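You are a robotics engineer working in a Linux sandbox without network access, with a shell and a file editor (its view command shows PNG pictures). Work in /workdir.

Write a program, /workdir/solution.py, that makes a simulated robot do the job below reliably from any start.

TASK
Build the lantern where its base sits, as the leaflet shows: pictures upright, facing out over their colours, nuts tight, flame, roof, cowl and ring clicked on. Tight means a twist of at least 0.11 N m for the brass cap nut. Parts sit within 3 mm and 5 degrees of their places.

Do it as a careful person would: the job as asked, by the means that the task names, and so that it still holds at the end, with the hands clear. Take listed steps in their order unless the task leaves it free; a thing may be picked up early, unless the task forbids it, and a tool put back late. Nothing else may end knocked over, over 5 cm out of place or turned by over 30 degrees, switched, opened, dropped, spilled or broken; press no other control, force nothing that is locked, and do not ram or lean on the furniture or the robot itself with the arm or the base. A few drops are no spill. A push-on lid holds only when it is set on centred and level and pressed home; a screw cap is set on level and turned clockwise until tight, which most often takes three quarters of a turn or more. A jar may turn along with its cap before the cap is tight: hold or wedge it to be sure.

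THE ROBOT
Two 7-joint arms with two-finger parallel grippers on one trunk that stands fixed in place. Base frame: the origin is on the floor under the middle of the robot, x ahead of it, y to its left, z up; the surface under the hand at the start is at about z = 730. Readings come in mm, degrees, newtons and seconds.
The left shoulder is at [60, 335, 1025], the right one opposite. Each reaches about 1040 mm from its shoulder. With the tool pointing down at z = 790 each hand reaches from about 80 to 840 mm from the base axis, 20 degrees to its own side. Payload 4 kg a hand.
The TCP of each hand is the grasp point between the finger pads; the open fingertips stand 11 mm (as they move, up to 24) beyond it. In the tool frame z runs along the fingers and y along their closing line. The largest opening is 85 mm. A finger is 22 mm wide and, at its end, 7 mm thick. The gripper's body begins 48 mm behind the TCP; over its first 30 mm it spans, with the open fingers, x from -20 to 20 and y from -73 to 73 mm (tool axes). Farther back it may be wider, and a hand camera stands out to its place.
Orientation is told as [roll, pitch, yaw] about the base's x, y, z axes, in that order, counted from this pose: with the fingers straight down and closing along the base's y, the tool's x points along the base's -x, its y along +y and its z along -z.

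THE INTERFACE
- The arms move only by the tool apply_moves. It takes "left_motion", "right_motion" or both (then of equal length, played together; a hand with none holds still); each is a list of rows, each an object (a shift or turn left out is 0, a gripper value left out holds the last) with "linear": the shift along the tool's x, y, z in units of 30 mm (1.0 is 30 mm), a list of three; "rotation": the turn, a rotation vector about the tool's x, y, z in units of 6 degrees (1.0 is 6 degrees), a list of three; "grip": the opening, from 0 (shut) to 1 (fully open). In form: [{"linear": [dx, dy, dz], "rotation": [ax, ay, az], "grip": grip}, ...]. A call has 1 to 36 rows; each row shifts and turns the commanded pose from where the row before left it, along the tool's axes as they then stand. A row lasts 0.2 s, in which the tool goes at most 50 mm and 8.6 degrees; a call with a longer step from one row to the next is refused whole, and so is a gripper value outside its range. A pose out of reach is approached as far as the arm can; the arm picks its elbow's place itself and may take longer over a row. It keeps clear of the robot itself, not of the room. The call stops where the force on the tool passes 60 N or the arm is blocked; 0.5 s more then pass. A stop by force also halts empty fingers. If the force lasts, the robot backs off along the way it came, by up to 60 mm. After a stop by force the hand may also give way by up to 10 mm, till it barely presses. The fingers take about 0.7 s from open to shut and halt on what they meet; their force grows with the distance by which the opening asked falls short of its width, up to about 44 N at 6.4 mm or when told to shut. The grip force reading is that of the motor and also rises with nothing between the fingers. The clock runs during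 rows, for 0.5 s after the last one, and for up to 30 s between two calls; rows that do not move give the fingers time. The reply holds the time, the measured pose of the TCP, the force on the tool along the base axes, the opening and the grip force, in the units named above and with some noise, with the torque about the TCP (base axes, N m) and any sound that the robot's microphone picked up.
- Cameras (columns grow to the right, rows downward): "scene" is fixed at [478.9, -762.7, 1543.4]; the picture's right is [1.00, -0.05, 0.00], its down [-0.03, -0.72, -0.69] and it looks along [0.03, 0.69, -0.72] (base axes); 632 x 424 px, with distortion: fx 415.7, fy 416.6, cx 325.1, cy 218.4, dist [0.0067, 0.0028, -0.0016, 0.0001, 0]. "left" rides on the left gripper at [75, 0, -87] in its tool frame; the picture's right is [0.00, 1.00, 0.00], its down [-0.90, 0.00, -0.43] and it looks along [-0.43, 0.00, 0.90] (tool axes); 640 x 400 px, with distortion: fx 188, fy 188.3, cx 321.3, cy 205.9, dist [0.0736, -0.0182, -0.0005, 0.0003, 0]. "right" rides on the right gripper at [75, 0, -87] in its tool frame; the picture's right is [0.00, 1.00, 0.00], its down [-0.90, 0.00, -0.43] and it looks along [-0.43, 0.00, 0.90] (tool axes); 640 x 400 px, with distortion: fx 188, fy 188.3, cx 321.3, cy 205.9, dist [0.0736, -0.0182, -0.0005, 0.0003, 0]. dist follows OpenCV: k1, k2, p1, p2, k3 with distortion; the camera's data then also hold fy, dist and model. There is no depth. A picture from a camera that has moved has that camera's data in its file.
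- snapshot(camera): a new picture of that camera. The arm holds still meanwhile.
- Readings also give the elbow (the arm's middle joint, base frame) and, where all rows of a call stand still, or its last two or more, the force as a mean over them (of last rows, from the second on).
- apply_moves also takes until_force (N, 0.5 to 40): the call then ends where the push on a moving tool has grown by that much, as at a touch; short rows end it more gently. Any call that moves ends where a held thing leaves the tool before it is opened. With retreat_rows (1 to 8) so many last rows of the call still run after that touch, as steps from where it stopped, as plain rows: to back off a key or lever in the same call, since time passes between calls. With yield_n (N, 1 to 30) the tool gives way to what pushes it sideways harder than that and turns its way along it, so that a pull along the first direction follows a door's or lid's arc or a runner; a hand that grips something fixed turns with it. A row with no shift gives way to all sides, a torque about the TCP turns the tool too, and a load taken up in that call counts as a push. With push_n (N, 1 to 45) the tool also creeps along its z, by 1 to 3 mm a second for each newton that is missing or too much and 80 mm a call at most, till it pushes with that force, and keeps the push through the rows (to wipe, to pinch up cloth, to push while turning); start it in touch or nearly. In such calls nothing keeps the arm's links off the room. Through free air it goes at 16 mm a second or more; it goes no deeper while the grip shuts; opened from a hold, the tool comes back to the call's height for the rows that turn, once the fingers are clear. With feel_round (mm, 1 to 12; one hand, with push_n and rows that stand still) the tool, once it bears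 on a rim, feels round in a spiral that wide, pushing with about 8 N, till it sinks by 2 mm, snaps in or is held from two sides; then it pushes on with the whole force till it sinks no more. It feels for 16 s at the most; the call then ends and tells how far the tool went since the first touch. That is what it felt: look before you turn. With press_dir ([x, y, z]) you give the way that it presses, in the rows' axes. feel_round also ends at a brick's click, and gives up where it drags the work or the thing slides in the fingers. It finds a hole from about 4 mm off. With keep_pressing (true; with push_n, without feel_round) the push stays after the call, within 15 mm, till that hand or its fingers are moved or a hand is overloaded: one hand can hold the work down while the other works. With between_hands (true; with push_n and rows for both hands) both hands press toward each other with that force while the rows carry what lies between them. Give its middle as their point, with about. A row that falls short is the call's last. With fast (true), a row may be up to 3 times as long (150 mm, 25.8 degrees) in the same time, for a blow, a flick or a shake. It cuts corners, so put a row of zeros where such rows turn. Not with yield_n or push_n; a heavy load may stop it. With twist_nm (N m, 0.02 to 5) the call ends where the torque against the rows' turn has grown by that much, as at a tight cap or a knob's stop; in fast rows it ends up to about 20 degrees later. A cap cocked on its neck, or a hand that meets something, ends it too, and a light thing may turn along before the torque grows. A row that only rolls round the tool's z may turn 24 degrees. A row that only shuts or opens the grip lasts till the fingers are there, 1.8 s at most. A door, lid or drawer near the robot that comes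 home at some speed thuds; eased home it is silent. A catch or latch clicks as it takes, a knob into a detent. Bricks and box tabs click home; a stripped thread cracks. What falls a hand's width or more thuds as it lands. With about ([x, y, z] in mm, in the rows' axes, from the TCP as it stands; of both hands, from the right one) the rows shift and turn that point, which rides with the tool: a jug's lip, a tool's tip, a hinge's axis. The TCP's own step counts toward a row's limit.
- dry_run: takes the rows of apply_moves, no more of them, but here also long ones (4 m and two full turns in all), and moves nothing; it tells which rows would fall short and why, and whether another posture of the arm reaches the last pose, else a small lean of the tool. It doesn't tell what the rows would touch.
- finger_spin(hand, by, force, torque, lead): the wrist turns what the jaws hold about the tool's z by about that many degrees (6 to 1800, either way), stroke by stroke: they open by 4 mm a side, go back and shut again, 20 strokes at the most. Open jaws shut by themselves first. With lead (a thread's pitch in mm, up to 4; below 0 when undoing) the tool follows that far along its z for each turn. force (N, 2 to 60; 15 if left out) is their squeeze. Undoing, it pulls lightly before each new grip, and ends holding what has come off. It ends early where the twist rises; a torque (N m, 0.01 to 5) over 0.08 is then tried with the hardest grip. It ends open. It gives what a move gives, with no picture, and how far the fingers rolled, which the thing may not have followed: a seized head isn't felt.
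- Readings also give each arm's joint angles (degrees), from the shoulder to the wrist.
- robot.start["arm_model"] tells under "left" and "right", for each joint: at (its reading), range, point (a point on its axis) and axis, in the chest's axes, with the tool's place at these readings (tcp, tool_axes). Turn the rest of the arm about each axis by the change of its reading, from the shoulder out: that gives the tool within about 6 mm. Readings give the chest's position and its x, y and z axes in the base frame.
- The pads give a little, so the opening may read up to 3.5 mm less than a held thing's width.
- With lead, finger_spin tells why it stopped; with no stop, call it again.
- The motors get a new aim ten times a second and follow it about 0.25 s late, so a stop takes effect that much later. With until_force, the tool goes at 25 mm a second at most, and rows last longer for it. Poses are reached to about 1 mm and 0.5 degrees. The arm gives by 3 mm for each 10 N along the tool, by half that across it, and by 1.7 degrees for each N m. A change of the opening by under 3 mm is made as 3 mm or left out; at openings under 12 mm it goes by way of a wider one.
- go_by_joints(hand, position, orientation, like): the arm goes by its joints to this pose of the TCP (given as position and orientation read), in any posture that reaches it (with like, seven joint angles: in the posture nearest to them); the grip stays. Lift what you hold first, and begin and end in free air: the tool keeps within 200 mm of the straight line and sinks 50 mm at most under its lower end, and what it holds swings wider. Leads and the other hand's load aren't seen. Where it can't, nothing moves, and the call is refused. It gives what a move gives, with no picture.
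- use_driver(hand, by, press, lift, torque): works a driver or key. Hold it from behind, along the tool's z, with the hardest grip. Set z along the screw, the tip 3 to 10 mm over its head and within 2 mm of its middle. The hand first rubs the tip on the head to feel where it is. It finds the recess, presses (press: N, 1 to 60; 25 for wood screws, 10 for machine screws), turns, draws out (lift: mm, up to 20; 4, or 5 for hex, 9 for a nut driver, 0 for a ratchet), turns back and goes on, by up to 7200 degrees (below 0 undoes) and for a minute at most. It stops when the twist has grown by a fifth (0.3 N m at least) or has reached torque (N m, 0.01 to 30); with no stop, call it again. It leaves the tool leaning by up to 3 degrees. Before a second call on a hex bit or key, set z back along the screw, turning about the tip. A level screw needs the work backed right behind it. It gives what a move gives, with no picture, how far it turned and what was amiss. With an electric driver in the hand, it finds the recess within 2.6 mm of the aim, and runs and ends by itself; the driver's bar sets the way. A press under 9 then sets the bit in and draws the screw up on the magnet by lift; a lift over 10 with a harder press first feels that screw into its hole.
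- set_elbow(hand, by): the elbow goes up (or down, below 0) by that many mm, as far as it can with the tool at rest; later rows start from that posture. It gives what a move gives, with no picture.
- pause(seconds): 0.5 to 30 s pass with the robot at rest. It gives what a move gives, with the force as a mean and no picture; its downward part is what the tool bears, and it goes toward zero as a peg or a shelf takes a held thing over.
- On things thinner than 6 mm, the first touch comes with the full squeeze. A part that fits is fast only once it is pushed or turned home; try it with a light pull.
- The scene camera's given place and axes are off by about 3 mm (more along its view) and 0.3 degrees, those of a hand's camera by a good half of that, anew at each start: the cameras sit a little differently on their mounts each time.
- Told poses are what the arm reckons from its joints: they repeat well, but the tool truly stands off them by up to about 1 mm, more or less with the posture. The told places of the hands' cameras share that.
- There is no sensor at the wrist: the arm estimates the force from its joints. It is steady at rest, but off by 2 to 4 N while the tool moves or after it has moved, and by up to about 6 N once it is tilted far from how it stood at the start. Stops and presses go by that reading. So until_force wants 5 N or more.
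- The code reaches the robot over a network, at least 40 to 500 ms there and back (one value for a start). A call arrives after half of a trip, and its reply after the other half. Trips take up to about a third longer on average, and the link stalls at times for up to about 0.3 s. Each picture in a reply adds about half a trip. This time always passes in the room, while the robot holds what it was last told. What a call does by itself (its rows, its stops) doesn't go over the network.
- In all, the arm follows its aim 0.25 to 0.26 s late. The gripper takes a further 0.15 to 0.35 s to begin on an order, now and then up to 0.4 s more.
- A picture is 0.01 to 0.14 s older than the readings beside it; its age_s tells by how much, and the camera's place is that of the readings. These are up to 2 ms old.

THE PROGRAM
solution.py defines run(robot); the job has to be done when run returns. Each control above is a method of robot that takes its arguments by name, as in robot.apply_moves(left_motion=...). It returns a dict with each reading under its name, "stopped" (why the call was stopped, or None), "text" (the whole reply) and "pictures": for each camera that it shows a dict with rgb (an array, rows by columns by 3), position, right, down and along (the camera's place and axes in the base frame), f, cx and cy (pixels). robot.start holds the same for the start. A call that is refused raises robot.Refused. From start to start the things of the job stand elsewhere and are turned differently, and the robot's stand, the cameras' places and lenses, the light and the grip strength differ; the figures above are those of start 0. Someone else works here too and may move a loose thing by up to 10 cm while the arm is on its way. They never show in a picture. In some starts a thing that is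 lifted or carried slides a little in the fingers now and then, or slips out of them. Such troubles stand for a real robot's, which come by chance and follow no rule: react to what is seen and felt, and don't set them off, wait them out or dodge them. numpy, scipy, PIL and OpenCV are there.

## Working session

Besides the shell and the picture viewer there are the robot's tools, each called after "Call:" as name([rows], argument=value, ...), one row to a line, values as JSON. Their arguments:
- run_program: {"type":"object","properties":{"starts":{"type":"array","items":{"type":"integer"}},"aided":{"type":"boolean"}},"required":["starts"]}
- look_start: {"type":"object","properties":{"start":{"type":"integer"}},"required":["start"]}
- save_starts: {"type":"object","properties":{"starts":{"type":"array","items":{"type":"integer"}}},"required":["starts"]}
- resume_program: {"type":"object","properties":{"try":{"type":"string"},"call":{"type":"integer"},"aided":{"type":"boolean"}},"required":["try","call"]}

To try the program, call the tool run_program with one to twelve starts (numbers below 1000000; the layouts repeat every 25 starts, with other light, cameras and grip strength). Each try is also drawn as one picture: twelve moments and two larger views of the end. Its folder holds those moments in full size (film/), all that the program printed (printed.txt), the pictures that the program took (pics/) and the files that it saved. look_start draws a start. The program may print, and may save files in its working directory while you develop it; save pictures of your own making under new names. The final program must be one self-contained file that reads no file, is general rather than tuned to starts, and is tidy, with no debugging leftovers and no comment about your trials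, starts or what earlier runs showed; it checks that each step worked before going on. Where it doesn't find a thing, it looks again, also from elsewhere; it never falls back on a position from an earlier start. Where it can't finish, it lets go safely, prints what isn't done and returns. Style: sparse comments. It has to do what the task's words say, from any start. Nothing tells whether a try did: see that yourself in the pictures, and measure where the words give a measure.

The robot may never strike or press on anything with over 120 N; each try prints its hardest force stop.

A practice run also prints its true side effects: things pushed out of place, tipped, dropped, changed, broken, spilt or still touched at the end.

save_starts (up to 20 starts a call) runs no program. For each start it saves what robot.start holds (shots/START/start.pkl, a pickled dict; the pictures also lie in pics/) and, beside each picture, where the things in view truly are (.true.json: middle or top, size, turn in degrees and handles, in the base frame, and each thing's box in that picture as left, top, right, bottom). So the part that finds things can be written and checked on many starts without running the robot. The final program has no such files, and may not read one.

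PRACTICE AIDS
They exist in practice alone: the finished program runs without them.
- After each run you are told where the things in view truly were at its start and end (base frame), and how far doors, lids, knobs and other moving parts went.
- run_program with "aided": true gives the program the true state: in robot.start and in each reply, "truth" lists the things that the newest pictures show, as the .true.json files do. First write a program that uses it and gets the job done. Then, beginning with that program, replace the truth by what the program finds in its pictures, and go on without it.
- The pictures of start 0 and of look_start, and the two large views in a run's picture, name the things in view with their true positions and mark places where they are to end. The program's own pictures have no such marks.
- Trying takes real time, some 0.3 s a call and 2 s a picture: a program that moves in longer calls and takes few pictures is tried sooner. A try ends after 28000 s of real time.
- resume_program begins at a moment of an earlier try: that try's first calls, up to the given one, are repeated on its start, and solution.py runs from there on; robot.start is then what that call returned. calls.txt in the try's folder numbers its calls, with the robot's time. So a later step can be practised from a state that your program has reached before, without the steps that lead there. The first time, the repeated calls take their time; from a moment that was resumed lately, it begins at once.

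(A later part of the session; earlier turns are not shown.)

```bash
cd /workdir && ls && wc src/*.py
```

```text
exp
pics
runs
shots
solution.py
src
start0
tools
  259  1222  9871 src/a_geometry.py
   50   312  2231 src/b_hand.py
  125   942  6943 src/c_parts.py
  174   958  8215 src/d_view.py
  239  1690 13618 src/e_find.py
  172   856  7424 src/f_arm.py
  206  1398 10921 src/g_plan.py
  333  1574 15178 src/h_build.py
 1558  8952 74401 total
```

```bash
cd /workdir && cat src/a_geometry.py src/b_hand.py src/c_parts.py
```

```text
"""Builds the printed lantern with two arms and their hand cameras. Units: mm, degrees, N."""
import functools
import itertools

import cv2
import numpy as np
from scipy import ndimage
from scipy.spatial import cKDTree
from scipy.spatial.transform import Rotation

X, Y, Z = np.eye(3)
norm = np.linalg.norm


# ---------------------------------------------------------------- poses

def turn(vector):
    """Pose of a rotation given as a rotation vector in degrees."""
    pose = np.eye(4)
    pose[:3, :3] = cv2.Rodrigues(np.radians(np.asarray(vector, float)))[0]
    return pose


def shift(*vector):
    pose = np.eye(4)
    pose[:3, 3] = np.ravel(vector)
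    return pose


def inverse(pose):
    result = np.eye(4)
    result[:3, :3] = pose[:3, :3].T
    result[:3, 3] = -pose[:3, 3] @ pose[:3, :3]
    return result


def carry(pose, points):
    return np.asarray(points, float) @ pose[:3, :3].T + pose[:3, 3]


def local(pose, points):
    return (np.asarray(points, float) - pose[:3, 3]) @ pose[:3, :3]


def rotation_vector(pose):
    return np.degrees(Rotation.from_matrix(pose[:3, :3]).as_rotvec())


def nudge(step):
    return shift(step[:3]) @ turn(step[3:])


def apart(a, b):
    """Distance and angle between two poses."""
    cosine = (np.sum(a[:3, :3] * b[:3, :3]) - 1) / 2
    return norm(a[:3, 3] - b[:3, 3]), np.degrees(np.arccos(np.clip(cosine, -1, 1)))


def unit(vector):
    return vector / np.maximum(norm(vector, axis=-1, keepdims=True), 1e-9)


def angle(a, b):
    return np.degrees(np.arccos(np.clip(unit(a) @ unit(b), -1, 1)))


def swing(a, b):
    """Rotation vector of the shortest turn from direction a to direction b."""
    axis = np.cross(a, b)
    if norm(axis) < 1e-9:
        axis = np.cross(a, X if abs(unit(a)[0]) < 0.9 else Y)
    return unit(axis) * angle(a, b)


def bearing(vector):
    return np.degrees(np.arctan2(vector[1], vector[0]))


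def towards(degrees):
    return np.array([np.cos(np.radians(degrees)), np.sin(np.radians(degrees)), 0.0])


def spaced(a, b, step):
    """Middles of equal pieces, about `step` long, of the stretch from a to b."""
    a, b = np.asarray(a, float), np.asarray(b, float)
    count = max(1, int(round(norm(b - a) / step)))
    return a + np.multiply.outer((np.arange(count) + 0.5) / count, b - a)


# ---------------------------------------------------------------- shapes

def join(pieces):
    pieces = [(np.zeros((0, 3)), np.zeros((0, 3)))] + list(pieces)
    return np.vstack([p for p, _ in pieces]), np.vstack([t for _, t in pieces])


def line(a, b, step=2.5):
    """Points and tangents along a straight edge."""
    points = spaced(a, b, step)
    return points, np.tile(unit(np.subtract(b, a)), (len(points), 1))


def circle(radius, centre, step=2.5):
    arcs = np.linspace(0, 2 * np.pi, 4 * max(3, int(np.pi * radius / step / 2)), endpoint=False)
    cos, sin = np.cos(arcs), np.sin(arcs)
    return radius * np.c_[cos, sin, 0 * cos] + centre, np.c_[-sin, cos, 0 * cos]


class Box:
    def __init__(self, low, high, pose=np.eye(4)):
        self.half = np.abs(np.subtract(high, low)) / 2
        self.pose = pose @ shift(np.add(low, high) / 2)
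        self.hulls = [carry(self.pose, list(itertools.product(*zip(-self.half, self.half))))]

    def distance(self, points):
        beyond = np.abs(local(self.pose, points)) - self.half
        return norm(np.maximum(beyond, 0), axis=-1) + np.minimum(beyond.max(-1), 0)

    def contour(self, eye):
        edges = []
        for axis, a, b in itertools.product(range(3), (-1, 1), (-1, 1)):
            ends = [carry(self.pose, np.roll([end, a, b], axis) * self.half) for end in (-1, 1)]
            edges.append(line(*ends, 4))
        return join(edges)

    def surface(self, step):
        ticks = [np.linspace(-h, h, int(np.ceil(2 * h / step)) + 1) for h in self.half]
        grid = np.stack(np.meshgrid(*ticks), -1).reshape(-1, 3)
        return carry(self.pose, grid[(np.abs(grid) > self.half - 1e-6).any(1)])


class Lathe:
    """Solid of revolution about z with a closed, counter-clockwise (radius, height) profile."""

    def __init__(self, profile, pose=np.eye(4), smooth=()):
        self.corners, self.pose, self.smooth = np.array(profile, float), pose, smooth
        self.sides = [(a, b) for a, b in zip(self.corners, np.roll(self.corners, -1, 0)) if a[0] + b[0] > 0]
        self.hulls = [carry(pose, join(circle(r, z * Z, 6) for r, z in side)[0])
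                      for side in self.sides if side[1][1] > side[0][1]]

    def distance(self, points):
        points = local(self.pose, points)
        r, z = np.hypot(points[..., 0], points[..., 1]), points[..., 2]
        nearest, inside = np.full(r.shape, np.inf), np.zeros(r.shape, bool)
        for a, b in self.sides:
            (dr, dz), pr, pz = b - a, r - a[0], z - a[1]
            along = np.clip((pr * dr + pz * dz) / (dr * dr + dz * dz), 0, 1)
            nearest = np.minimum(nearest, np.hypot(pr - along * dr, pz - along * dz))
            if dz:
                inside ^= ((a[1] > z) != (b[1] > z)) & (pr < pz * dr / dz)
        return np.where(inside, -nearest, nearest)

    def contour(self, eye):
        eye = local(self.pose, eye)
        reach, facing = max(np.hypot(*eye[:2]), 1e-6), bearing(eye)
        slopes = np.roll(self.corners, -1, 0) - self.corners
        edges = []
        for i, (r, z) in enumerate(self.corners):
            if r:
                points, tangents = circle(r, z * Z, 2)
                out = points[:, :2] @ eye[:2] / r - r
                before, after = (dz * out > dr * (eye[2] - z) for dr, dz in slopes[[i - 1, i]])
                shows = before ^ after if i in self.smooth else before | after
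                edges.append((points[shows], tangents[shows]))
        for a, b in self.sides:
            dr, dz = b - a
            grazing = (a[0] + dr / dz * (eye[2] - a[1])) / reach if dz else np.inf
            if abs(grazing) < 1:
                for sign in (-1, 1):
                    out = towards(facing + sign * np.degrees(np.arccos(grazing)))
                    edges.append(line(a[0] * out + a[1] * Z, b[0] * out + b[1] * Z, 1.8))
        points, tangents = join(edges)
        return carry(self.pose, points), tangents @ self.pose[:3, :3].T

    def surface(self, step):
        rings = [c for a, b in self.sides for c in np.linspace(a, b, int(norm(b - a) / step) + 1, endpoint=False)]
        return carry(self.pose, join(circle(r, z * Z, step) for r, z in rings + [self.corners[-1]])[0])


class Plate(Box):
    """Box with a round hole along z."""

    def __init__(self, low, high, hole):
        super().__init__(low, high)
        self.hole = hole

    def distance(self, points):
        return np.maximum(super().distance(points), self.hole - norm(local(self.pose, points)[..., :2], axis=-1))

    def rims(self, step):
        return [circle(self.hole, self.pose[:3, 3] + side * self.half[2] * Z, step) for side in (-1, 1)]

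    def contour(self, eye):
        return join([super().contour(eye)] + self.rims(4))

    def surface(self, step):
        points = super().surface(step)
        return np.vstack([points[self.distance(points) < 0.01], join(self.rims(step))[0]])


class Hoop:
    """Round wire bent to a circle about z."""

    def __init__(self, radius, wire, pose):
        self.radius, self.wire, self.pose = radius, wire, pose
        cuts = [carry(pose, [(radius + wire * r) * towards(a) + wire * z * Z for r, z, _ in circle(1, 0 * Z)[0][::2]])
                for a in range(0, 361, 15)]
        self.hulls = [np.vstack(pair) for pair in zip(cuts, cuts[1:])]

    def distance(self, points):
        points = local(self.pose, points)
        return np.hypot(np.hypot(points[..., 0], points[..., 1]) - self.radius, points[..., 2]) - self.wire

    def contour(self, eye):
        core, tangents = circle(self.radius, 0 * Z)
        core, tangents = carry(self.pose, core), tangents @ self.pose[:3, :3].T
        out = self.wire * unit(np.cross(tangents, core - eye))
        return join([(core + out, tangents), (core - out, tangents)])

    def surface(self, step):
        return np.vstack([hull[:len(hull) // 2] for hull in self.hulls])


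class Shape:
    """Union of solids, with further edges that show on their faces."""

    def __init__(self, *solids, marks=()):
        self.solids, self.marks = solids, join(marks)
        self.hulls = [hull for solid in solids for hull in solid.hulls]
        self.corners = np.vstack(self.hulls)
        self.centre = (self.corners.min(0) + self.corners.max(0)) / 2
        self.radius = norm(self.corners - self.centre, axis=1).max()

    def distance(self, points):
        return np.min([solid.distance(points) for solid in self.solids], 0)

    def contour(self, eye):
        return join([solid.contour(eye) for solid in self.solids] + [self.marks])

    def points(self):
        return np.vstack([solid.surface(5 if self.radius < 150 else 14) for solid in self.solids])

    def hides(self, eye, points, margin):
        """Which sight lines from the points to the eye come nearer to the shape than `margin`."""
        span, ways = norm(eye - points, axis=1), unit(eye - points)
        closest = np.sum((self.centre - points) * ways, 1)
        miss = norm(points + closest[:, None] * ways - self.centre, axis=1)
        chord = np.sqrt(np.maximum((self.radius + 3) ** 2 - miss ** 2, 0))
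        gone, end = np.maximum(closest - chord, 1.0), np.minimum(closest + chord, span)
        hidden = np.zeros(len(points), bool)
        for _ in range(60):
            live = np.flatnonzero(~hidden & (gone < end))
            if not len(live):
                break
            room = self.distance(points[live] + gone[live, None] * ways[live]) - margin
            hidden[live] = room < 0
            gone[live] += np.maximum(room, 0.6 + 0.03 * gone[live])
        return hidden


# ---------------------------------------------------------------- the hand

FULL_GAP = 85.0
CAMERA_AT = np.array([75.0, 0.0, -87.0])
DOWN = np.diag([-1.0, 1.0, -1.0, 1.0])
PAD_EDGES = join(line(np.multiply(a, (1, side, 1)), np.multiply(b, (1, side, 1)), step) for side in (-1, 1)
                 for a, b, step in [((-11, 42.6, -20), (-11, 42.6, 5), 3), ((-8, 42.6, 11), (7, 42.6, 11), 3),
                                    ((8.5, 44.5, 10), (8.5, 48, 10), 0.5)])


def fingertip(gap):
    """How far the fingertips stand beyond the TCP at this opening."""
    return np.sqrt(57.15 ** 2 - (gap / 2 - 4.9) ** 2) - 33.0


def link(a, b, half_width, half_thickness):
    dy, dz = np.subtract(b, a)
    pose = shift(0, *a) @ turn(X * np.degrees(np.arctan2(-dy, dz)))
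    return Box((-half_width, -half_thickness, -4), (half_width, half_thickness, np.hypot(dy, dz) + 4.5), pose)


@functools.lru_cache(None)
def finger_shape(gap):
    tip, half = fingertip(gap), gap / 2
    closing = np.radians(41.1) - np.arcsin((half - 4.9) / 57.15)
    knee = np.array([30.6 + 31.7 * np.cos(closing - 0.12), -83.5 + 31.7 * np.sin(closing - 0.12)])
    solids = [Box((-16, -20, -70), (16, 20, -48)), Box((-21, -40, -100), (21, 40, -58))]
    for s in (-1, 1):
        solids += [Box((-11, s * half, tip - 38), (11, s * (half + 7.5), tip)),
                   Box((-7.5, s * (half + 2), tip - 45), (7.5, s * (half + 13.5), tip - 8)),
                   link((s * (half + 8), tip - 45), (s * (half + 25), tip - 51), 13.5, 6.5),
                   link((s * 13, -77), (s * (half + 7.8), tip - 45), 19.5, 6.5),
                   link(knee * (s, 1), (s * (half + 25), tip - 51), 13.5, 6.5),
                   link((s * 30.6, -83.5), knee * (s, 1), 13.5, 7)]
    return Shape(*solids)


WRIST_BOXES = (Box((-41, -41, -160), (41, 41, -98)),
               Box((-46, -46, -350), (46, 46, -160)),
               Box((-60, -18, -125), (-36, 18, -84)),
               Box((40, -47, -192), (86, 47, -133)),
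               Box((35, -12, -122), (70, 12, -100)),
               Box((-18, -18, -30), (18, 18, 1), shift(CAMERA_AT) @ turn(-25.5 * Y)))


@functools.lru_cache(None)
def hand_shape(gap):
    return Shape(*finger_shape(gap).solids, *WRIST_BOXES)


# ---------------------------------------------------------------- the kit
# Places are told from the middle of the base's top, with x towards the blue mark.

QUARTERS = [turn(90 * k * Z) for k in range(4)]
TABLE, BOARD = -29.0, -20.0
BOARD_LOW, BOARD_HIGH = np.array([-200.0, -370.0]), np.array([140.0, 370.0])
ROD, ROD_TOP, THREAD, PITCH = 55.0, 136.5, 5.3, 0.8
CORNERS = [(ROD, -ROD), (ROD, ROD), (-ROD, -ROD), (-ROD, ROD)]


def fourfold(edges):
    points, tangents = join(edges)
    return [(carry(quarter, points), carry(quarter, tangents)) for quarter in QUARTERS]


def outline(corners, step):
    return [line(a, b, step) for a, b in zip(corners, corners[1:])]


def cylinder(radius, low, high, x=0, y=0):
    return Lathe([(0, low), (radius, low), (radius, high), (0, high)], shift(x, y, 0))


class Kind(Shape):
    """A sort of part, with z as its axis and z = 0 at its foot.

    It is `width` wide for the fingers along the `span` of a line `aside` from the axis, every `spin` degrees
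    round it; it looks the same `folds` times about z and can rest at the `tilts`.
    """

    def __init__(self, *solids, colour, width, span, tilts, folds=24, spin=15, aside=0, plain=(), marks=()):
        super().__init__(*solids, *plain, marks=marks)
        self.colour, self.coloured, self.tilts, self.folds = colour, Shape(*solids), tilts, folds
        self.width, self.span, self.spins, self.aside = width, span, range(0, 360, spin), aside


CUP = Kind(Lathe([(0, 0), (24, 0), (24, 23), (19.5, 23), (19.5, 4), (0, 4)]),
           colour='brass', width=48, span=(0, 23), tilts=(0, 90, 180))
BODY = Kind(Lathe([(0, 0), (19, 0), (19, 40), (13.3, 40), (13.3, 4), (0, 4)]),
            colour='cream', width=38, span=(0, 40), tilts=(0, 90, 180))
BATTERY = Kind(cylinder(13, 0, 34.5), plain=[cylinder(13, 34.5, 48.5), cylinder(4, 48, 50)],
               colour='blue', width=26, span=(0, 48.5), tilts=(0, 90))
FLAME = Kind(Lathe([(13.3, 0), (19, 0), (19, 23), (0, 23), (0, 17), (13.3, 17)]),
             plain=[Lathe([(0, 22), (3.2, 22), (3.2, 26), (5.7, 32), (0.6, 47), (0, 47)], smooth=(2, 3, 4))],
             colour='cream', width=38, span=(0, 23), tilts=(0, 90, 128))
POST = Kind(Box((-10, -10, 0), (10, 10, 126)),
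            marks=[circle(3.1, 126 * Z)] + fourfold(
                outline([(10, 2.3, 126), (6, 2.3, 126), (6, -2.3, 126), (10, -2.3, 126)], 2)
                + [line((10, y, 0), (10, y, 126), 6) for y in (-2.3, 2.3)]),
            colour='wood', width=20, span=(100, 126), tilts=(0, 90), folds=4, spin=90)
PANEL = Kind(Box((-48, -1.5, 0), (48, 1.5, 116)),
             colour='cream', width=3, span=(86, 116), tilts=(0,), folds=1, spin=180)
FRAME = Kind(Plate((-68, -68, 0), (68, 68, 8), 42), marks=fourfold([circle(3.5, (ROD, ROD, 8))]),
             colour='teal', width=27, span=(0, 8), tilts=(0,), folds=4, spin=180, aside=54.5)
NUT = Kind(Lathe([(2.7, 0), (10.4, 0), (10.4, 12.7), (8.3, 16.3), (4.5, 18.7), (0, 19.5), (0, 11), (2.7, 11)],
                 smooth=(3, 4)),
           colour='brass', width=20.8, span=(0, 12.7), tilts=(0, 90, 180))
ROOF = Kind(Lathe([(0, 0), (41.5, 0), (41.5, 7.5), (52, 7.5), (52, 10), (19, 39.5), (19, 61), (12, 61), (12, 68.5),
                   (0, 68.5)]),
            colour='copper', width=38, span=(40, 61), tilts=(0, 123))
COWL = Kind(Lathe([(12.3, 0), (25, 0), (25, 10), (19.4, 15.5), (9, 19.5), (0, 20), (0, 8), (12.3, 8)], smooth=(3, 4)),
            plain=[cylinder(3.2, 19, 28)], colour='teal', width=50, span=(0, 10), tilts=(0, 141))
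RING = Kind(Lathe([(3.4, 0), (8.5, 0), (8.5, 17), (0, 17), (0, 9), (3.4, 9)]),
            Hoop(18.5, 2.3, shift(35 * Z) @ turn(90 * X)),
            colour='brass', width=17, span=(0, 17), tilts=(0, 95), folds=2)

BASE = Shape(Box((-74, -74, BOARD), (74, 74, -8)), Plate((-74, -74, -12), (74, 74, 0), 24.5))
BASE_BORDERS = join(fourfold([line((59.9, -28, 0.65), (59.9, 28, 0.65), 4)]
                             + [line((63, y, 0.65), (69, y, 0.65), 2) for y in (-31.55, 31.55)]))
BASE_EDGES = join(fourfold([line((74, 38 * s, 0), (74, 70 * s, 0), 4) for s in (-1, 1)]))
RODS = [Shape(cylinder(2.5, -8, ROD_TOP, x, y)) for x, y in CORNERS]
RACKS = [shift(x, y, BOARD) @ turn(90 * Z) for x in (-100, 5) for y in (190, 305)]
JIG = ([BASE, *RODS, Shape(cylinder(3, BOARD, BOARD + 9, -35, -135))]
       + [Shape(Box((74, -30, BOARD), (83, 30, -8), quarter)) for quarter in QUARTERS]
       + [Shape(Box((x - 6, -370, BOARD), (x + 6, -200, -8))) for x in (30, 80)]
       + [Shape(*(Box((-40, 2.5 * side, 0), (40, 14 * side, 18), rack) for side in (-1, 1))) for rack in RACKS])
MARKS = ('blue', 'magenta', 'green', 'orange')


class Thing:
    def __init__(self, shape, pose=None):
        self.shape, self.pose = shape, pose

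    @property
    def centre(self):
        return carry(self.pose, self.shape.centre)

    def hides(self, eye, points, margin):
        return self.shape.hides(local(self.pose, eye), local(self.pose, points), margin)


class Part(Thing):
    """It first meets its mates `entry` above its seat, and ends with its lowest `sunk` out of the fingers' reach."""

    def __init__(self, name, kind, seat, entry, sunk=0, mates=(), clicks=False, stand=None, mark=None):
        super().__init__(kind, stand)
        self.name, self.seat, self.entry, self.sunk = name, seat, entry, sunk
        self.mates, self.clicks, self.mark = list(mates), clicks, mark
        self.placed = self.done = False


def leaflet(site):
    """The parts in the order of the leaflet's steps."""
    def at(*place):
        return site @ shift(*place)

    cup = Part('candle cup', CUP, at(0, 0, -8), 8, sunk=8)
    body = Part('candle body', BODY, at(0, 0, -4), 19, sunk=19, mates=[cup])
    battery = Part('battery', BATTERY, at(0, 0, 0), 36, sunk=36, mates=[body])
    flame = Part('flame top', FLAME, at(0, 0, 36), 14, mates=[battery, body], clicks=True)
    posts = [Part('post', POST, at(x, y, -8), ROD_TOP + 8, stand=at(100, 155 + 60 * k, BOARD))
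             for k, (x, y) in enumerate(CORNERS)]
    panels = []
    for picture, mark in ('flower', 'magenta'), ('wave', 'blue'), ('sun', 'orange'), ('leaf', 'green'):
        seat = site @ QUARTERS[MARKS.index(mark)] @ shift(ROD * X) @ turn(-90 * Z)
        beside = [post for post in posts if apart(post.seat, seat)[0] < 70]
        panels.append(Part(picture + ' panel', PANEL, seat, 118, mates=beside, mark=mark))
    frame = Part('top frame', FRAME, at(0, 0, 118), ROD_TOP - 118, sunk=-11, stand=at(55, -285, -8))
    nuts = [Part('cap nut', NUT, at(x, y, 126 + THREAD), ROD_TOP - 126 - THREAD, sunk=-4) for x, y in CORNERS]
    roof = Part('roof', ROOF, at(0, 0, 118.5), 7.5, mates=[frame], clicks=True)
    cowl = Part('cowl', COWL, at(0, 0, 179.5), 7.5, mates=[roof], clicks=True)
    ring = Part('ring', RING, at(0, 0, 199.5) @ turn(90 * Z), 8, mates=[cowl], clicks=True)
    return [cup, body, battery, flame, *posts, *panels, frame, *nuts, roof, cowl, ring]
```

```bash
cd /workdir && cat src/d_view.py src/e_find.py
```

```text
# ---------------------------------------------------------------- pictures

class View:
    """A picture and the place of its camera; a hand's calibration applies to all its pictures."""

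    def __init__(self, picture, arm=None):
        self.rgb, self.arm = picture['rgb'].astype(np.float32), arm
        self.focal = np.array([picture['f'], picture.get('fy', picture['f'])])
        self.middle = np.array([picture['cx'], picture['cy']])
        self.distortion = picture.get('dist', np.zeros(5))
        self.told = shift(picture['position'])
        self.told[:3, :3] = np.transpose([picture['right'], picture['down'], picture['along']])
        self.offset = np.zeros(3)
        self.free = np.ones(self.rgb.shape[:2], np.float32)
        if arm:
            self.on_tool = inverse(arm.pose) @ shift(arm.bias) @ self.told
            self.free -= self.silhouette([Thing(finger_shape(round(arm.gap)), arm.pose)], 3)

    @property
    def pose(self):
        return shift(self.arm.bias + self.offset) @ self.told @ self.arm.mount if self.arm else self.told

    @property
    def eye(self):
        return self.pose[:3, 3]

    def tint(self):
        """Logarithms of red over green, of green over blue and of green."""
        red, green, blue = cv2.split(np.log(cv2.GaussianBlur(self.rgb, (0, 0), 0.7) + 4))
        return np.dstack([red - green, green - blue, green])

    def project(self, points, pose=None):
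        points = local(self.pose if pose is None else pose, points)
        x, y = np.moveaxis(points[..., :2] / np.maximum(points[..., 2:], 1.0), -1, 0)
        k1, k2, p1, p2, k3 = self.distortion
        r = np.minimum(x * x + y * y, 3.6)
        scale = 1 + r * (k1 + r * (k2 + r * k3)) + 2 * (p1 * np.clip(y, -2, 2) + p2 * np.clip(x, -2, 2))
        return np.stack([x * scale + p2 * r, y * scale + p1 * r], -1) * self.focal + self.middle

    def scale(self, point):
        """Pixels to a millimetre at a point."""
        return self.focal[0] / max(local(self.pose, point)[2], 30)

    def shows(self, points):
        return sample(self.free, self.project(points)) > 0.99

    def silhouette(self, things, grow):
        hulls = [self.project(carry(thing.pose, hull)) for thing in things for hull in thing.shape.hulls]
        return cv2.dilate(fill(hulls, self.rgb.shape[:2]), np.ones((2 * grow + 1,) * 2, np.uint8))


def sample(image, pixels, method=cv2.INTER_LINEAR):
    grid = np.clip(pixels, -9, 9999).astype(np.float32).reshape(len(pixels), -1, 2)
    return cv2.remap(image, grid, None, method).reshape(pixels.shape[:-1] + image.shape[2:])


def fill(hulls, size):
    mask = np.zeros(size, np.float32)
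    for hull in hulls:
        corners = np.round(np.clip(hull, -9999, 9999) * 8).astype(np.int32)
        cv2.fillConvexPoly(mask, cv2.convexHull(corners), 1.0, shift=3)
    return mask


def plane(low, high, step, height):
    """Grid of points on a level plane, with x along its rows."""
    x, y = np.meshgrid(*(np.arange(a, b + step / 2, step) for a, b in zip(low, high)))
    return np.stack([x, y, np.full(x.shape, float(height))], -1)


# ---------------------------------------------------------------- fitting edges

def steps(profiles):
    return norm(ndimage.gaussian_filter1d(profiles, 1.5, axis=1, order=1), axis=2) * 2


def ridges(profiles):
    return -ndimage.gaussian_filter1d(profiles.min(2), 2, axis=1, order=2) * 4


def search(view, pixels, tangents, reach, response):
    """Offset across each edge point to the likeliest edge within reach, and that edge's strength."""
    normals = tangents[:, ::-1] * (-1, 1)
    offsets = np.arange(-np.ceil(reach) - 3, np.ceil(reach) + 3.1, 0.5)
    across = pixels[:, None] + offsets[:, None] * normals[:, None]
    strength = response(sum(sample(view.rgb, across + k * tangents[:, None], cv2.INTER_CUBIC) for k in (-1, 0, 1)) / 3)
    left, here, right = strength[:, :-2], strength[:, 1:-1], strength[:, 2:]
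    found = offsets[1:-1] + 0.25 * (left - right) / np.minimum(left - 2 * here + right, -1e-6)
    peaks = np.where((here >= left) & (here > right) & (here > 2.5) & (np.abs(found) <= reach), here, 0)
    best = np.arange(len(pixels)), np.argmax(np.sqrt(peaks) / (1 + (found / reach) ** 2), axis=1)
    return normals, np.where(peaks[best] > 0, found[best], 0), peaks[best]


def solve_edges(tracks, spread, reaches, trust):
    """Parameters that lay the tracked edges on those pictured, and how well the pictures bear them out.

    A track holds a view, points, tangents, a response, the pixels to a millimetre
    and a function from the parameters and points to pixels.
    """
    values, prior = np.zeros(len(spread)), np.diag(np.square(1 / np.asarray(spread, float)))
    support = [0.0]
    for reach in reaches:
        hessian, gradient, support = prior.copy(), -prior @ values, []
        for view, points, tangents, response, scale, project in tracks:
            pixels, span = project(values, points), max(1.5, reach * scale)
            along = unit(project(values, points + 0.1 * tangents) - pixels)
            normals, misses, strengths = search(view, pixels, along, span, response)
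            slopes = np.transpose([np.sum((project(values + step, points) - pixels) * normals, 1) / 0.01
                                   for step in 0.01 * np.eye(len(values))])
            clear = strengths / (strengths + 4)
            weights = clear / (1 + (3.5 * misses / span) ** 2) * trust / max(len(points), 40)
            hessian += slopes.T @ (slopes * weights[:, None])
            gradient += slopes.T @ (misses * weights)
            support += list(clear / (1 + (misses / max(0.6, 0.4 * scale)) ** 2))
        values += np.linalg.solve(hessian, gradient)
    return values, np.sum(support) / (len(support) + 10)


def unscreened(view, points, screens):
    shown = view.shows(points)
    for screen in screens:
        shown[shown] = ~screen.hides(view.eye, points[shown], 0.3)
    return shown


def visible_edges(view, shape, pose, others=()):
    eye = local(pose, view.eye)
    points, tangents = shape.contour(eye)
    shown = unscreened(view, carry(pose, points), others) & (shape.distance(points) > -0.2)
    shown[shown] = ~shape.hides(eye, points[shown], -0.15)
    return points[shown], tangents[shown]


def fit(shape, pose, views, spread, reach=3.0, frame=None, others=()):
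    """Refines a pose by the shape's edges; `spread` is its doubt along and about the axes of `frame`."""
    frame = shift(carry(pose, shape.centre)) if frame is None else frame
    start = inverse(frame) @ pose

    def moved(values):
        return frame @ nudge(values) @ start

    tracks = []
    for view in views:
        points, tangents = visible_edges(view, shape, pose, others)
        if len(points) > 5:
            tracks.append((view, points, tangents, steps, view.scale(carry(pose, points.mean(0))),
                           lambda values, points, view=view: view.project(carry(moved(values), points))))
    values, support = solve_edges(tracks, spread, np.geomspace(reach, 0.8, 7), 100)
    return moved(values), support


def calibrate(views, site):
    """Mount error of a hand's camera and the base's pose as that hand finds it."""
    on_tool = np.mean([view.on_tool for view in views], 0)

    def placed(values):
        return shift(values[6:9]) @ site @ turn(values[9] * Z)

    tracks = []
    for view in views:
        tracks.append((view, *PAD_EDGES, steps, 1.2,
                       lambda values, points, view=view: view.project(points, on_tool @ nudge(values[:6]))))
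        for (points, tangents), response in (BASE_BORDERS, ridges), (BASE_EDGES, steps):
            shown = view.shows(carry(site, points))
            if shown.any():
                tracks.append((view, points[shown], tangents[shown], response, view.scale(site[:3, 3]),
                               lambda values, points, view=view:
                               view.project(carry(placed(values), points), view.told @ nudge(values[:6]))))
    spread, reaches = [2, 2, 3, 0.2, 0.2, 0.2, 9, 9, 9, 5], [7, 6, 6, 5, 5, 4, 3, 2, 1, 1, 1]
    values, support = solve_edges(tracks, spread, reaches, 100)
    return nudge(values[:6]), placed(values), support


# ---------------------------------------------------------------- finding things

def ramp(values, low, high):
    return np.clip((values - low) / (high - low), 0, 1)


def likeness(colour, tint):
    """How much each pixel looks like a colour, from its tint against the board's grey."""
    red, yellow, light = np.moveaxis(tint, -1, 0)
    return {'brass': lambda: ramp(yellow, 0.3, 0.6) * ramp(yellow - 1.3 * red, 0, 0.15),
            'copper': lambda: ramp(red, 0.3, 0.45) * ramp(yellow, 0.1, 0.3) * ramp(1.5 * red - yellow, 0, 0.15),
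            'cream': lambda: (2 * ramp(yellow + 0.3 * red + 0.15 * np.clip(light, -0.5, 0.2), 0, 0.2)
                              * ramp(-yellow, -0.55, -0.35)),
            'wood': lambda: ramp(yellow, 0.15, 0.3) * ramp(red, 0.1, 0.2),
            'teal': lambda: ramp(-red, 0.15, 0.4) * ramp(-np.abs(yellow), -0.35, -0.2),
            'blue': lambda: ramp(-yellow, 0.1, 0.35) * ramp(-red, -0.3, -0.1),
            'magenta': lambda: ramp(red, 0.2, 0.5) * ramp(-yellow, 0, 0.25),
            'green': lambda: ramp(-red, 0.05, 0.25) * ramp(yellow, 0.15, 0.35),
            'orange': lambda: ramp(red, 0.15, 0.35) * ramp(yellow, 0.45, 0.7)}[colour]().astype(np.float32)


def correlate(image, template):
    return cv2.matchTemplate(image, template, cv2.TM_CCORR)


def peak(scores):
    return np.unravel_index(np.argmax(scores), scores.shape)


def find_base(views, height):
    """Rough pose of the base from the four coloured marks round its teal top, or None."""
    step, best = 3.0, (0.4, None)
    grid = plane((300, -650), (1000, 650), step, height)
    around = plane((-84, -84), (84, 84), step, 0)
    for view in views:
        tint, seen = sample(view.tint, view.project(grid)), view.shows(grid)
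        if seen.sum() < 2000:
            continue
        tint -= np.median(tint[seen], 0)
        layers = [likeness(colour, tint) * seen for colour in MARKS + ('teal',)]
        for yaw in range(0, 360, 3):
            areas = [(np.abs(local(turn(yaw * Z) @ quarter, around) - 66 * X) < (5, 30, 1)).all(2) for quarter in QUARTERS]
            areas.append(norm(around, axis=2) < 56)
            scores = sum(correlate(layer, np.float32(area / area.sum())) for layer, area in zip(layers, areas)) / 5
            scores *= 1 if view.arm else 0.7
            if scores.max() > best[0]:
                best = scores.max(), shift(grid[peak(scores)] + (84, 84, 0)) @ turn(yaw * Z)
    return best[1]


class Patch:
    """A view laid flat on a level grid, without the pixels that known things explain."""

    def __init__(self, view, grid, known):
        self.view, self.grid, self.step = view, grid, grid[0, 1, 0] - grid[0, 0, 0]
        pixels = view.project(grid)
        self.tint = sample(view.tint, pixels) - np.float32(view.arm.grey)
        self.valid = np.float32(sample(view.free * (1 - view.silhouette(known, 1)), pixels) > 0.99)
        along_y, along_x = np.gradient(cv2.GaussianBlur(self.tint, (0, 0), 0.8) * np.float32((2, 2.5, 1)), axis=(0, 1))
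        xx, xy, yy = (np.sum(a * b, 2) for a, b in [(along_x, along_x), (along_x, along_y), (along_y, along_y)])
        power = xx + yy
        self.grain = np.dstack([xx - yy, 2 * xy]) * (self.valid / (cv2.dilate(power, None) + 0.0006))[..., None]

    def flatten(self, points):
        eye, origin = self.view.eye, self.grid[0, 0]
        flat = eye + (points - eye) * (origin[2] - eye[2]) / np.minimum(points[:, 2:] - eye[2], -1)
        return (flat - origin)[:, :2] / self.step

    def contrast(self, colour, inside, band):
        """For each shift: the colour inside an outline less that round it, and the share of it in sight."""
        layer = likeness(colour, self.tint) * self.valid
        shares = [correlate(self.valid, area / (area.sum() + 1)) for area in (inside, band)]
        means = [correlate(layer, area / (area.sum() + 1)) / (share + 0.02) for area, share in zip((inside, band), shares)]
        share = np.maximum(shares[0] * shares[1], 0)
        return np.tanh(means[0] - means[1]) * share, share

    def match(self, kind, pose, play):
        """How well the part at this pose explains the patch, for each shift by up to `play` cells."""
        size = np.subtract(self.valid.shape, 2 * play)
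        whole, inside = (fill([self.flatten(carry(pose, hull)) - play for hull in shape.hulls], size)
                         for shape in (kind, kind.coloured))
        contrast, share = self.contrast(kind.colour, inside, cv2.dilate(whole, None, iterations=3) - whole)
        points, tangents = visible_edges(self.view, kind, pose)
        cells = self.flatten(carry(pose, points))
        x, y = unit(self.flatten(carry(pose, points + tangents)) - cells).T
        columns, rows = np.clip(np.round(cells - play), 0, size[::-1] - 1).astype(int).T
        template = np.zeros((*size, 2), np.float32)
        template[rows, columns] = np.c_[y * y - x * x, -2 * x * y]
        edges = correlate(self.grain, template) / (norm(template, axis=2).sum() + 15)
        return contrast + 2 * edges * np.sqrt(share), share


def disc(radius, size):
    return np.float32(norm(plane((-size, -size), (size, size), 1, 0), axis=2) <= radius)


def pooled(results):
    scores, shares = np.sum(results, 0)
    return scores / (shares + 0.25)


class Scene:
    """What is known to stand where."""

    def __init__(self, site):
        self.site = site
        self.jig = [Thing(shape, site) for shape in JIG]
        self.parts = leaflet(site)
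        self.depth = BOARD_HIGH[0] + 10

    def known(self, without=None, near=None, within=0):
        things = self.jig + [part for part in self.parts if part is not without and part.pose is not None]
        return [t for t in things if near is None or norm(t.centre - near) < within + t.shape.radius]

    def floor(self, points, grow=0):
        flat = local(self.site, points)[..., :2]
        on_board = ((flat > BOARD_LOW - grow) & (flat < BOARD_HIGH + grow)).all(-1)
        on_base = (np.abs(flat) < 74).all(-1)
        return self.site[2, 3] + np.select([on_base, on_board], [0, BOARD], TABLE)

    def laid(self, kind, attitude, spot, floor=None):
        """Pose of a part with its middle over the spot, lowered till it touches."""
        pose = shift(spot) @ attitude @ shift(-kind.centre)
        points = carry(pose, kind.points)
        return shift(np.max((self.floor(points) if floor is None else floor) - points[:, 2]) * Z) @ pose

    def sightings(self, kind, views, count):
        """Spots where the views agree on a blob of the part's colour and size."""
        step, found = 3.0, []
        low, high = self.site[:2, 3] + (-290, -620), self.site[:2, 3] + (260, 500)
        radius = kind.solids[0].hulls[0][:, 1].max() / step
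        size = int(radius) + 7
        inside, band = disc(0.8 * radius, size), disc(size, size) - disc(1.2 * radius + 1, size)
        for height in TABLE, BOARD:
            grid = plane(low, high, step, self.site[2, 3] + height + min(kind.width / 2, 12))
            scores = pooled([Patch(view, grid, self.known()).contrast(kind.colour, inside, band) for view in views])
            tops = (scores == cv2.dilate(scores, np.ones((7, 7)))) & (scores > 0.12)
            found += zip(scores[tops], grid[size:-size, size:-size][tops])
        spots = []
        for _, spot in sorted(found, key=lambda sighting: -sighting[0]):
            if all(norm((spot - other)[:2]) > 15 for other in spots):
                spots.append(spot)
        return spots[:count]

    def recognise(self, part, views, spot, play=16, thorough=False):
        """Best score and pose for the part lying about at the spot; if thorough, it may lean on something."""
        kind, step = part.shape, 0.8 if part.shape is NUT else 1.3
        floors, play = set(self.floor(circle(kind.radius + 3, spot)[0])), int(play / step)
        spot = np.array([*spot[:2], self.floor(spot) + min(kind.width / 2, kind.centre[2])])
        half = step * (play + int(1.7 * kind.radius / step) + 6)
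        known = self.known(part, spot, 250)
        patches = [Patch(view, plane(spot[:2] - half, spot[:2] + half, step, spot[2]), known) for view in views]
        stances = list(itertools.product(kind.tilts, floors)) + [(tilt, None) for tilt in range(22, 170, 22) if thorough]
        guesses = []
        for tilt, floor in stances:
            tried = []
            for yaw in range(0, 360 if tilt % 180 else 360 // kind.folds, 15 if floor else 24):
                pose = self.laid(kind, turn(yaw * Z) @ turn(tilt * X), spot, floor)
                scores = pooled([patch.match(kind, pose, play) for patch in patches])
                row, column = np.subtract(peak(scores), play)
                tried.append((scores.max(), bool(floor), shift(step * column, step * row, 0) @ pose))
            guesses += [b for a, b, c in zip(tried[-1:] + tried, tried, tried[1:] + tried) if b[0] >= max(a[0], c[0])]
        results = []
        for _, resting, pose in sorted(guesses, key=lambda guess: -guess[0] - 0.15 * guess[1])[:10 if thorough else 4]:
            for steady in {resting, len(floors) == 1 and not thorough}:
                spread = (3, 3, 0.4, 0.7, 0.7, 10) if steady else (3, 3, 3, 10, 10, 10)
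                refined = pose
                for reach in (3, 1.5) if steady else (4, 3, 1.5):
                    refined, support = fit(kind, refined, views, spread, reach, others=known)
                score = pooled([patch.match(kind, refined, 1) for patch in patches]).max()
                overturned = refined[2, 2] < -0.7 and kind in (CUP, BODY)
                results.append((score / 4 + support / 2 + 0.03 * steady - 0.15 * overturned, refined))
        return max(results, key=lambda result: result[0])

    def clearest(self, views, spot, count):
        probes, known = circle(14, spot, 9)[0], self.known(None, spot, 250)

        def worth(view):
            unhidden = view.shows(probes) & (sample(view.silhouette(known, 0), view.project(probes)) < 0.5)
            return np.mean(unhidden) ** 2 / norm(view.eye - spot)
        return sorted(views, key=worth)[-count:]

    def discover(self, parts, views):
        """Gives the parts, all of one kind and unplaced, the likeliest poses that the views offer."""
        kind, results = parts[0].shape, []

        def free(spot, poses):
            return all(norm((carry(pose, kind.centre) - spot)[:2]) > kind.radius + 3 for pose in poses)

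        for spot in self.sightings(kind, views, len(parts) + 7):
            certain = [pose for score, pose in results if score > 0.6]
            if len(certain) < len(parts) and free(spot, certain):
                results.append(self.recognise(parts[0], self.clearest(views, spot, 3), spot))
        chosen = []
        for score, pose in sorted(results, key=lambda result: -result[0]):
            if score > 0.42 and free(carry(pose, kind.centre), chosen):
                chosen.append(pose)
        for part, pose in zip(parts, chosen):
            part.pose = pose
            self.depth = max(self.depth, local(self.site, part.centre)[0] + kind.radius + 20)

    def sort_panels(self, views):
        """Tells by their colours which panel stands in which rack, and which way it faces."""
        panels = [part for part in self.parts if part.mark]
        screens = [Thing(PANEL, rack) for rack in RACKS]
        face = carry(turn(90 * X), plane((-42, 24), (42, 112), 4, -1.8).reshape(-1, 3))
        evidence = {}
        for (index, rack), flip in itertools.product(enumerate(RACKS), QUARTERS[::2]):
            points, tints = carry(self.site @ rack @ flip, face), [np.zeros((200, 3))]
            for view in views:
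                eye, flat = local(self.site, view.eye), local(self.site, points)
                if unit(local(rack @ flip, eye) - PANEL.centre)[1] > 0.2:
                    shown = view.shows(points) & ~np.any([screen.hides(eye, flat, -0.1) for screen in screens], 0)
                    tints.append(sample(view.tint, view.project(points))[shown] - view.arm.grey)
            for panel in panels:
                amount = likeness(panel.mark, np.vstack(tints)).mean()
                if amount >= evidence.get((panel, index), (0,))[0]:
                    evidence[panel, index] = amount, self.site @ rack @ flip
        order = max(itertools.permutations(range(4)), key=lambda order: sum(evidence[k][0] for k in zip(panels, order)))
        for panel, index in zip(panels, order):
            amount, pose = evidence[panel, index]
            panel.pose = pose if amount > 0.02 else None

    def anchor(self, view, mates, screens):
        """Takes the arm's small error out of a view, by the base, its rods and the mates."""
        screens = [thing for thing in screens if thing.shape is not BASE]
        edges = []
        for (points, tangents), response in (BASE_BORDERS, ridges), (BASE_EDGES, steps):
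            shown = unscreened(view, carry(self.site, points), screens)
            edges.append((self.site, points[shown], tangents[shown], response))
        for thing in mates + [thing for thing in self.jig if thing.shape in RODS]:
            others = [screen for screen in screens if screen is not thing]
            edges.append((thing.pose, *visible_edges(view, thing.shape, thing.pose, others), steps))
        tracks = [(view, carry(pose, points), tangents @ pose[:3, :3].T, response, view.scale(carry(pose, points.mean(0))),
                   lambda values, points: view.project(points - values))
                  for pose, points, tangents, response in edges if len(points) > 5]
        view.offset = solve_edges(tracks, [0.6] * 3, [2.5, 2, 1.5, 1, 1], 60)[0]
```

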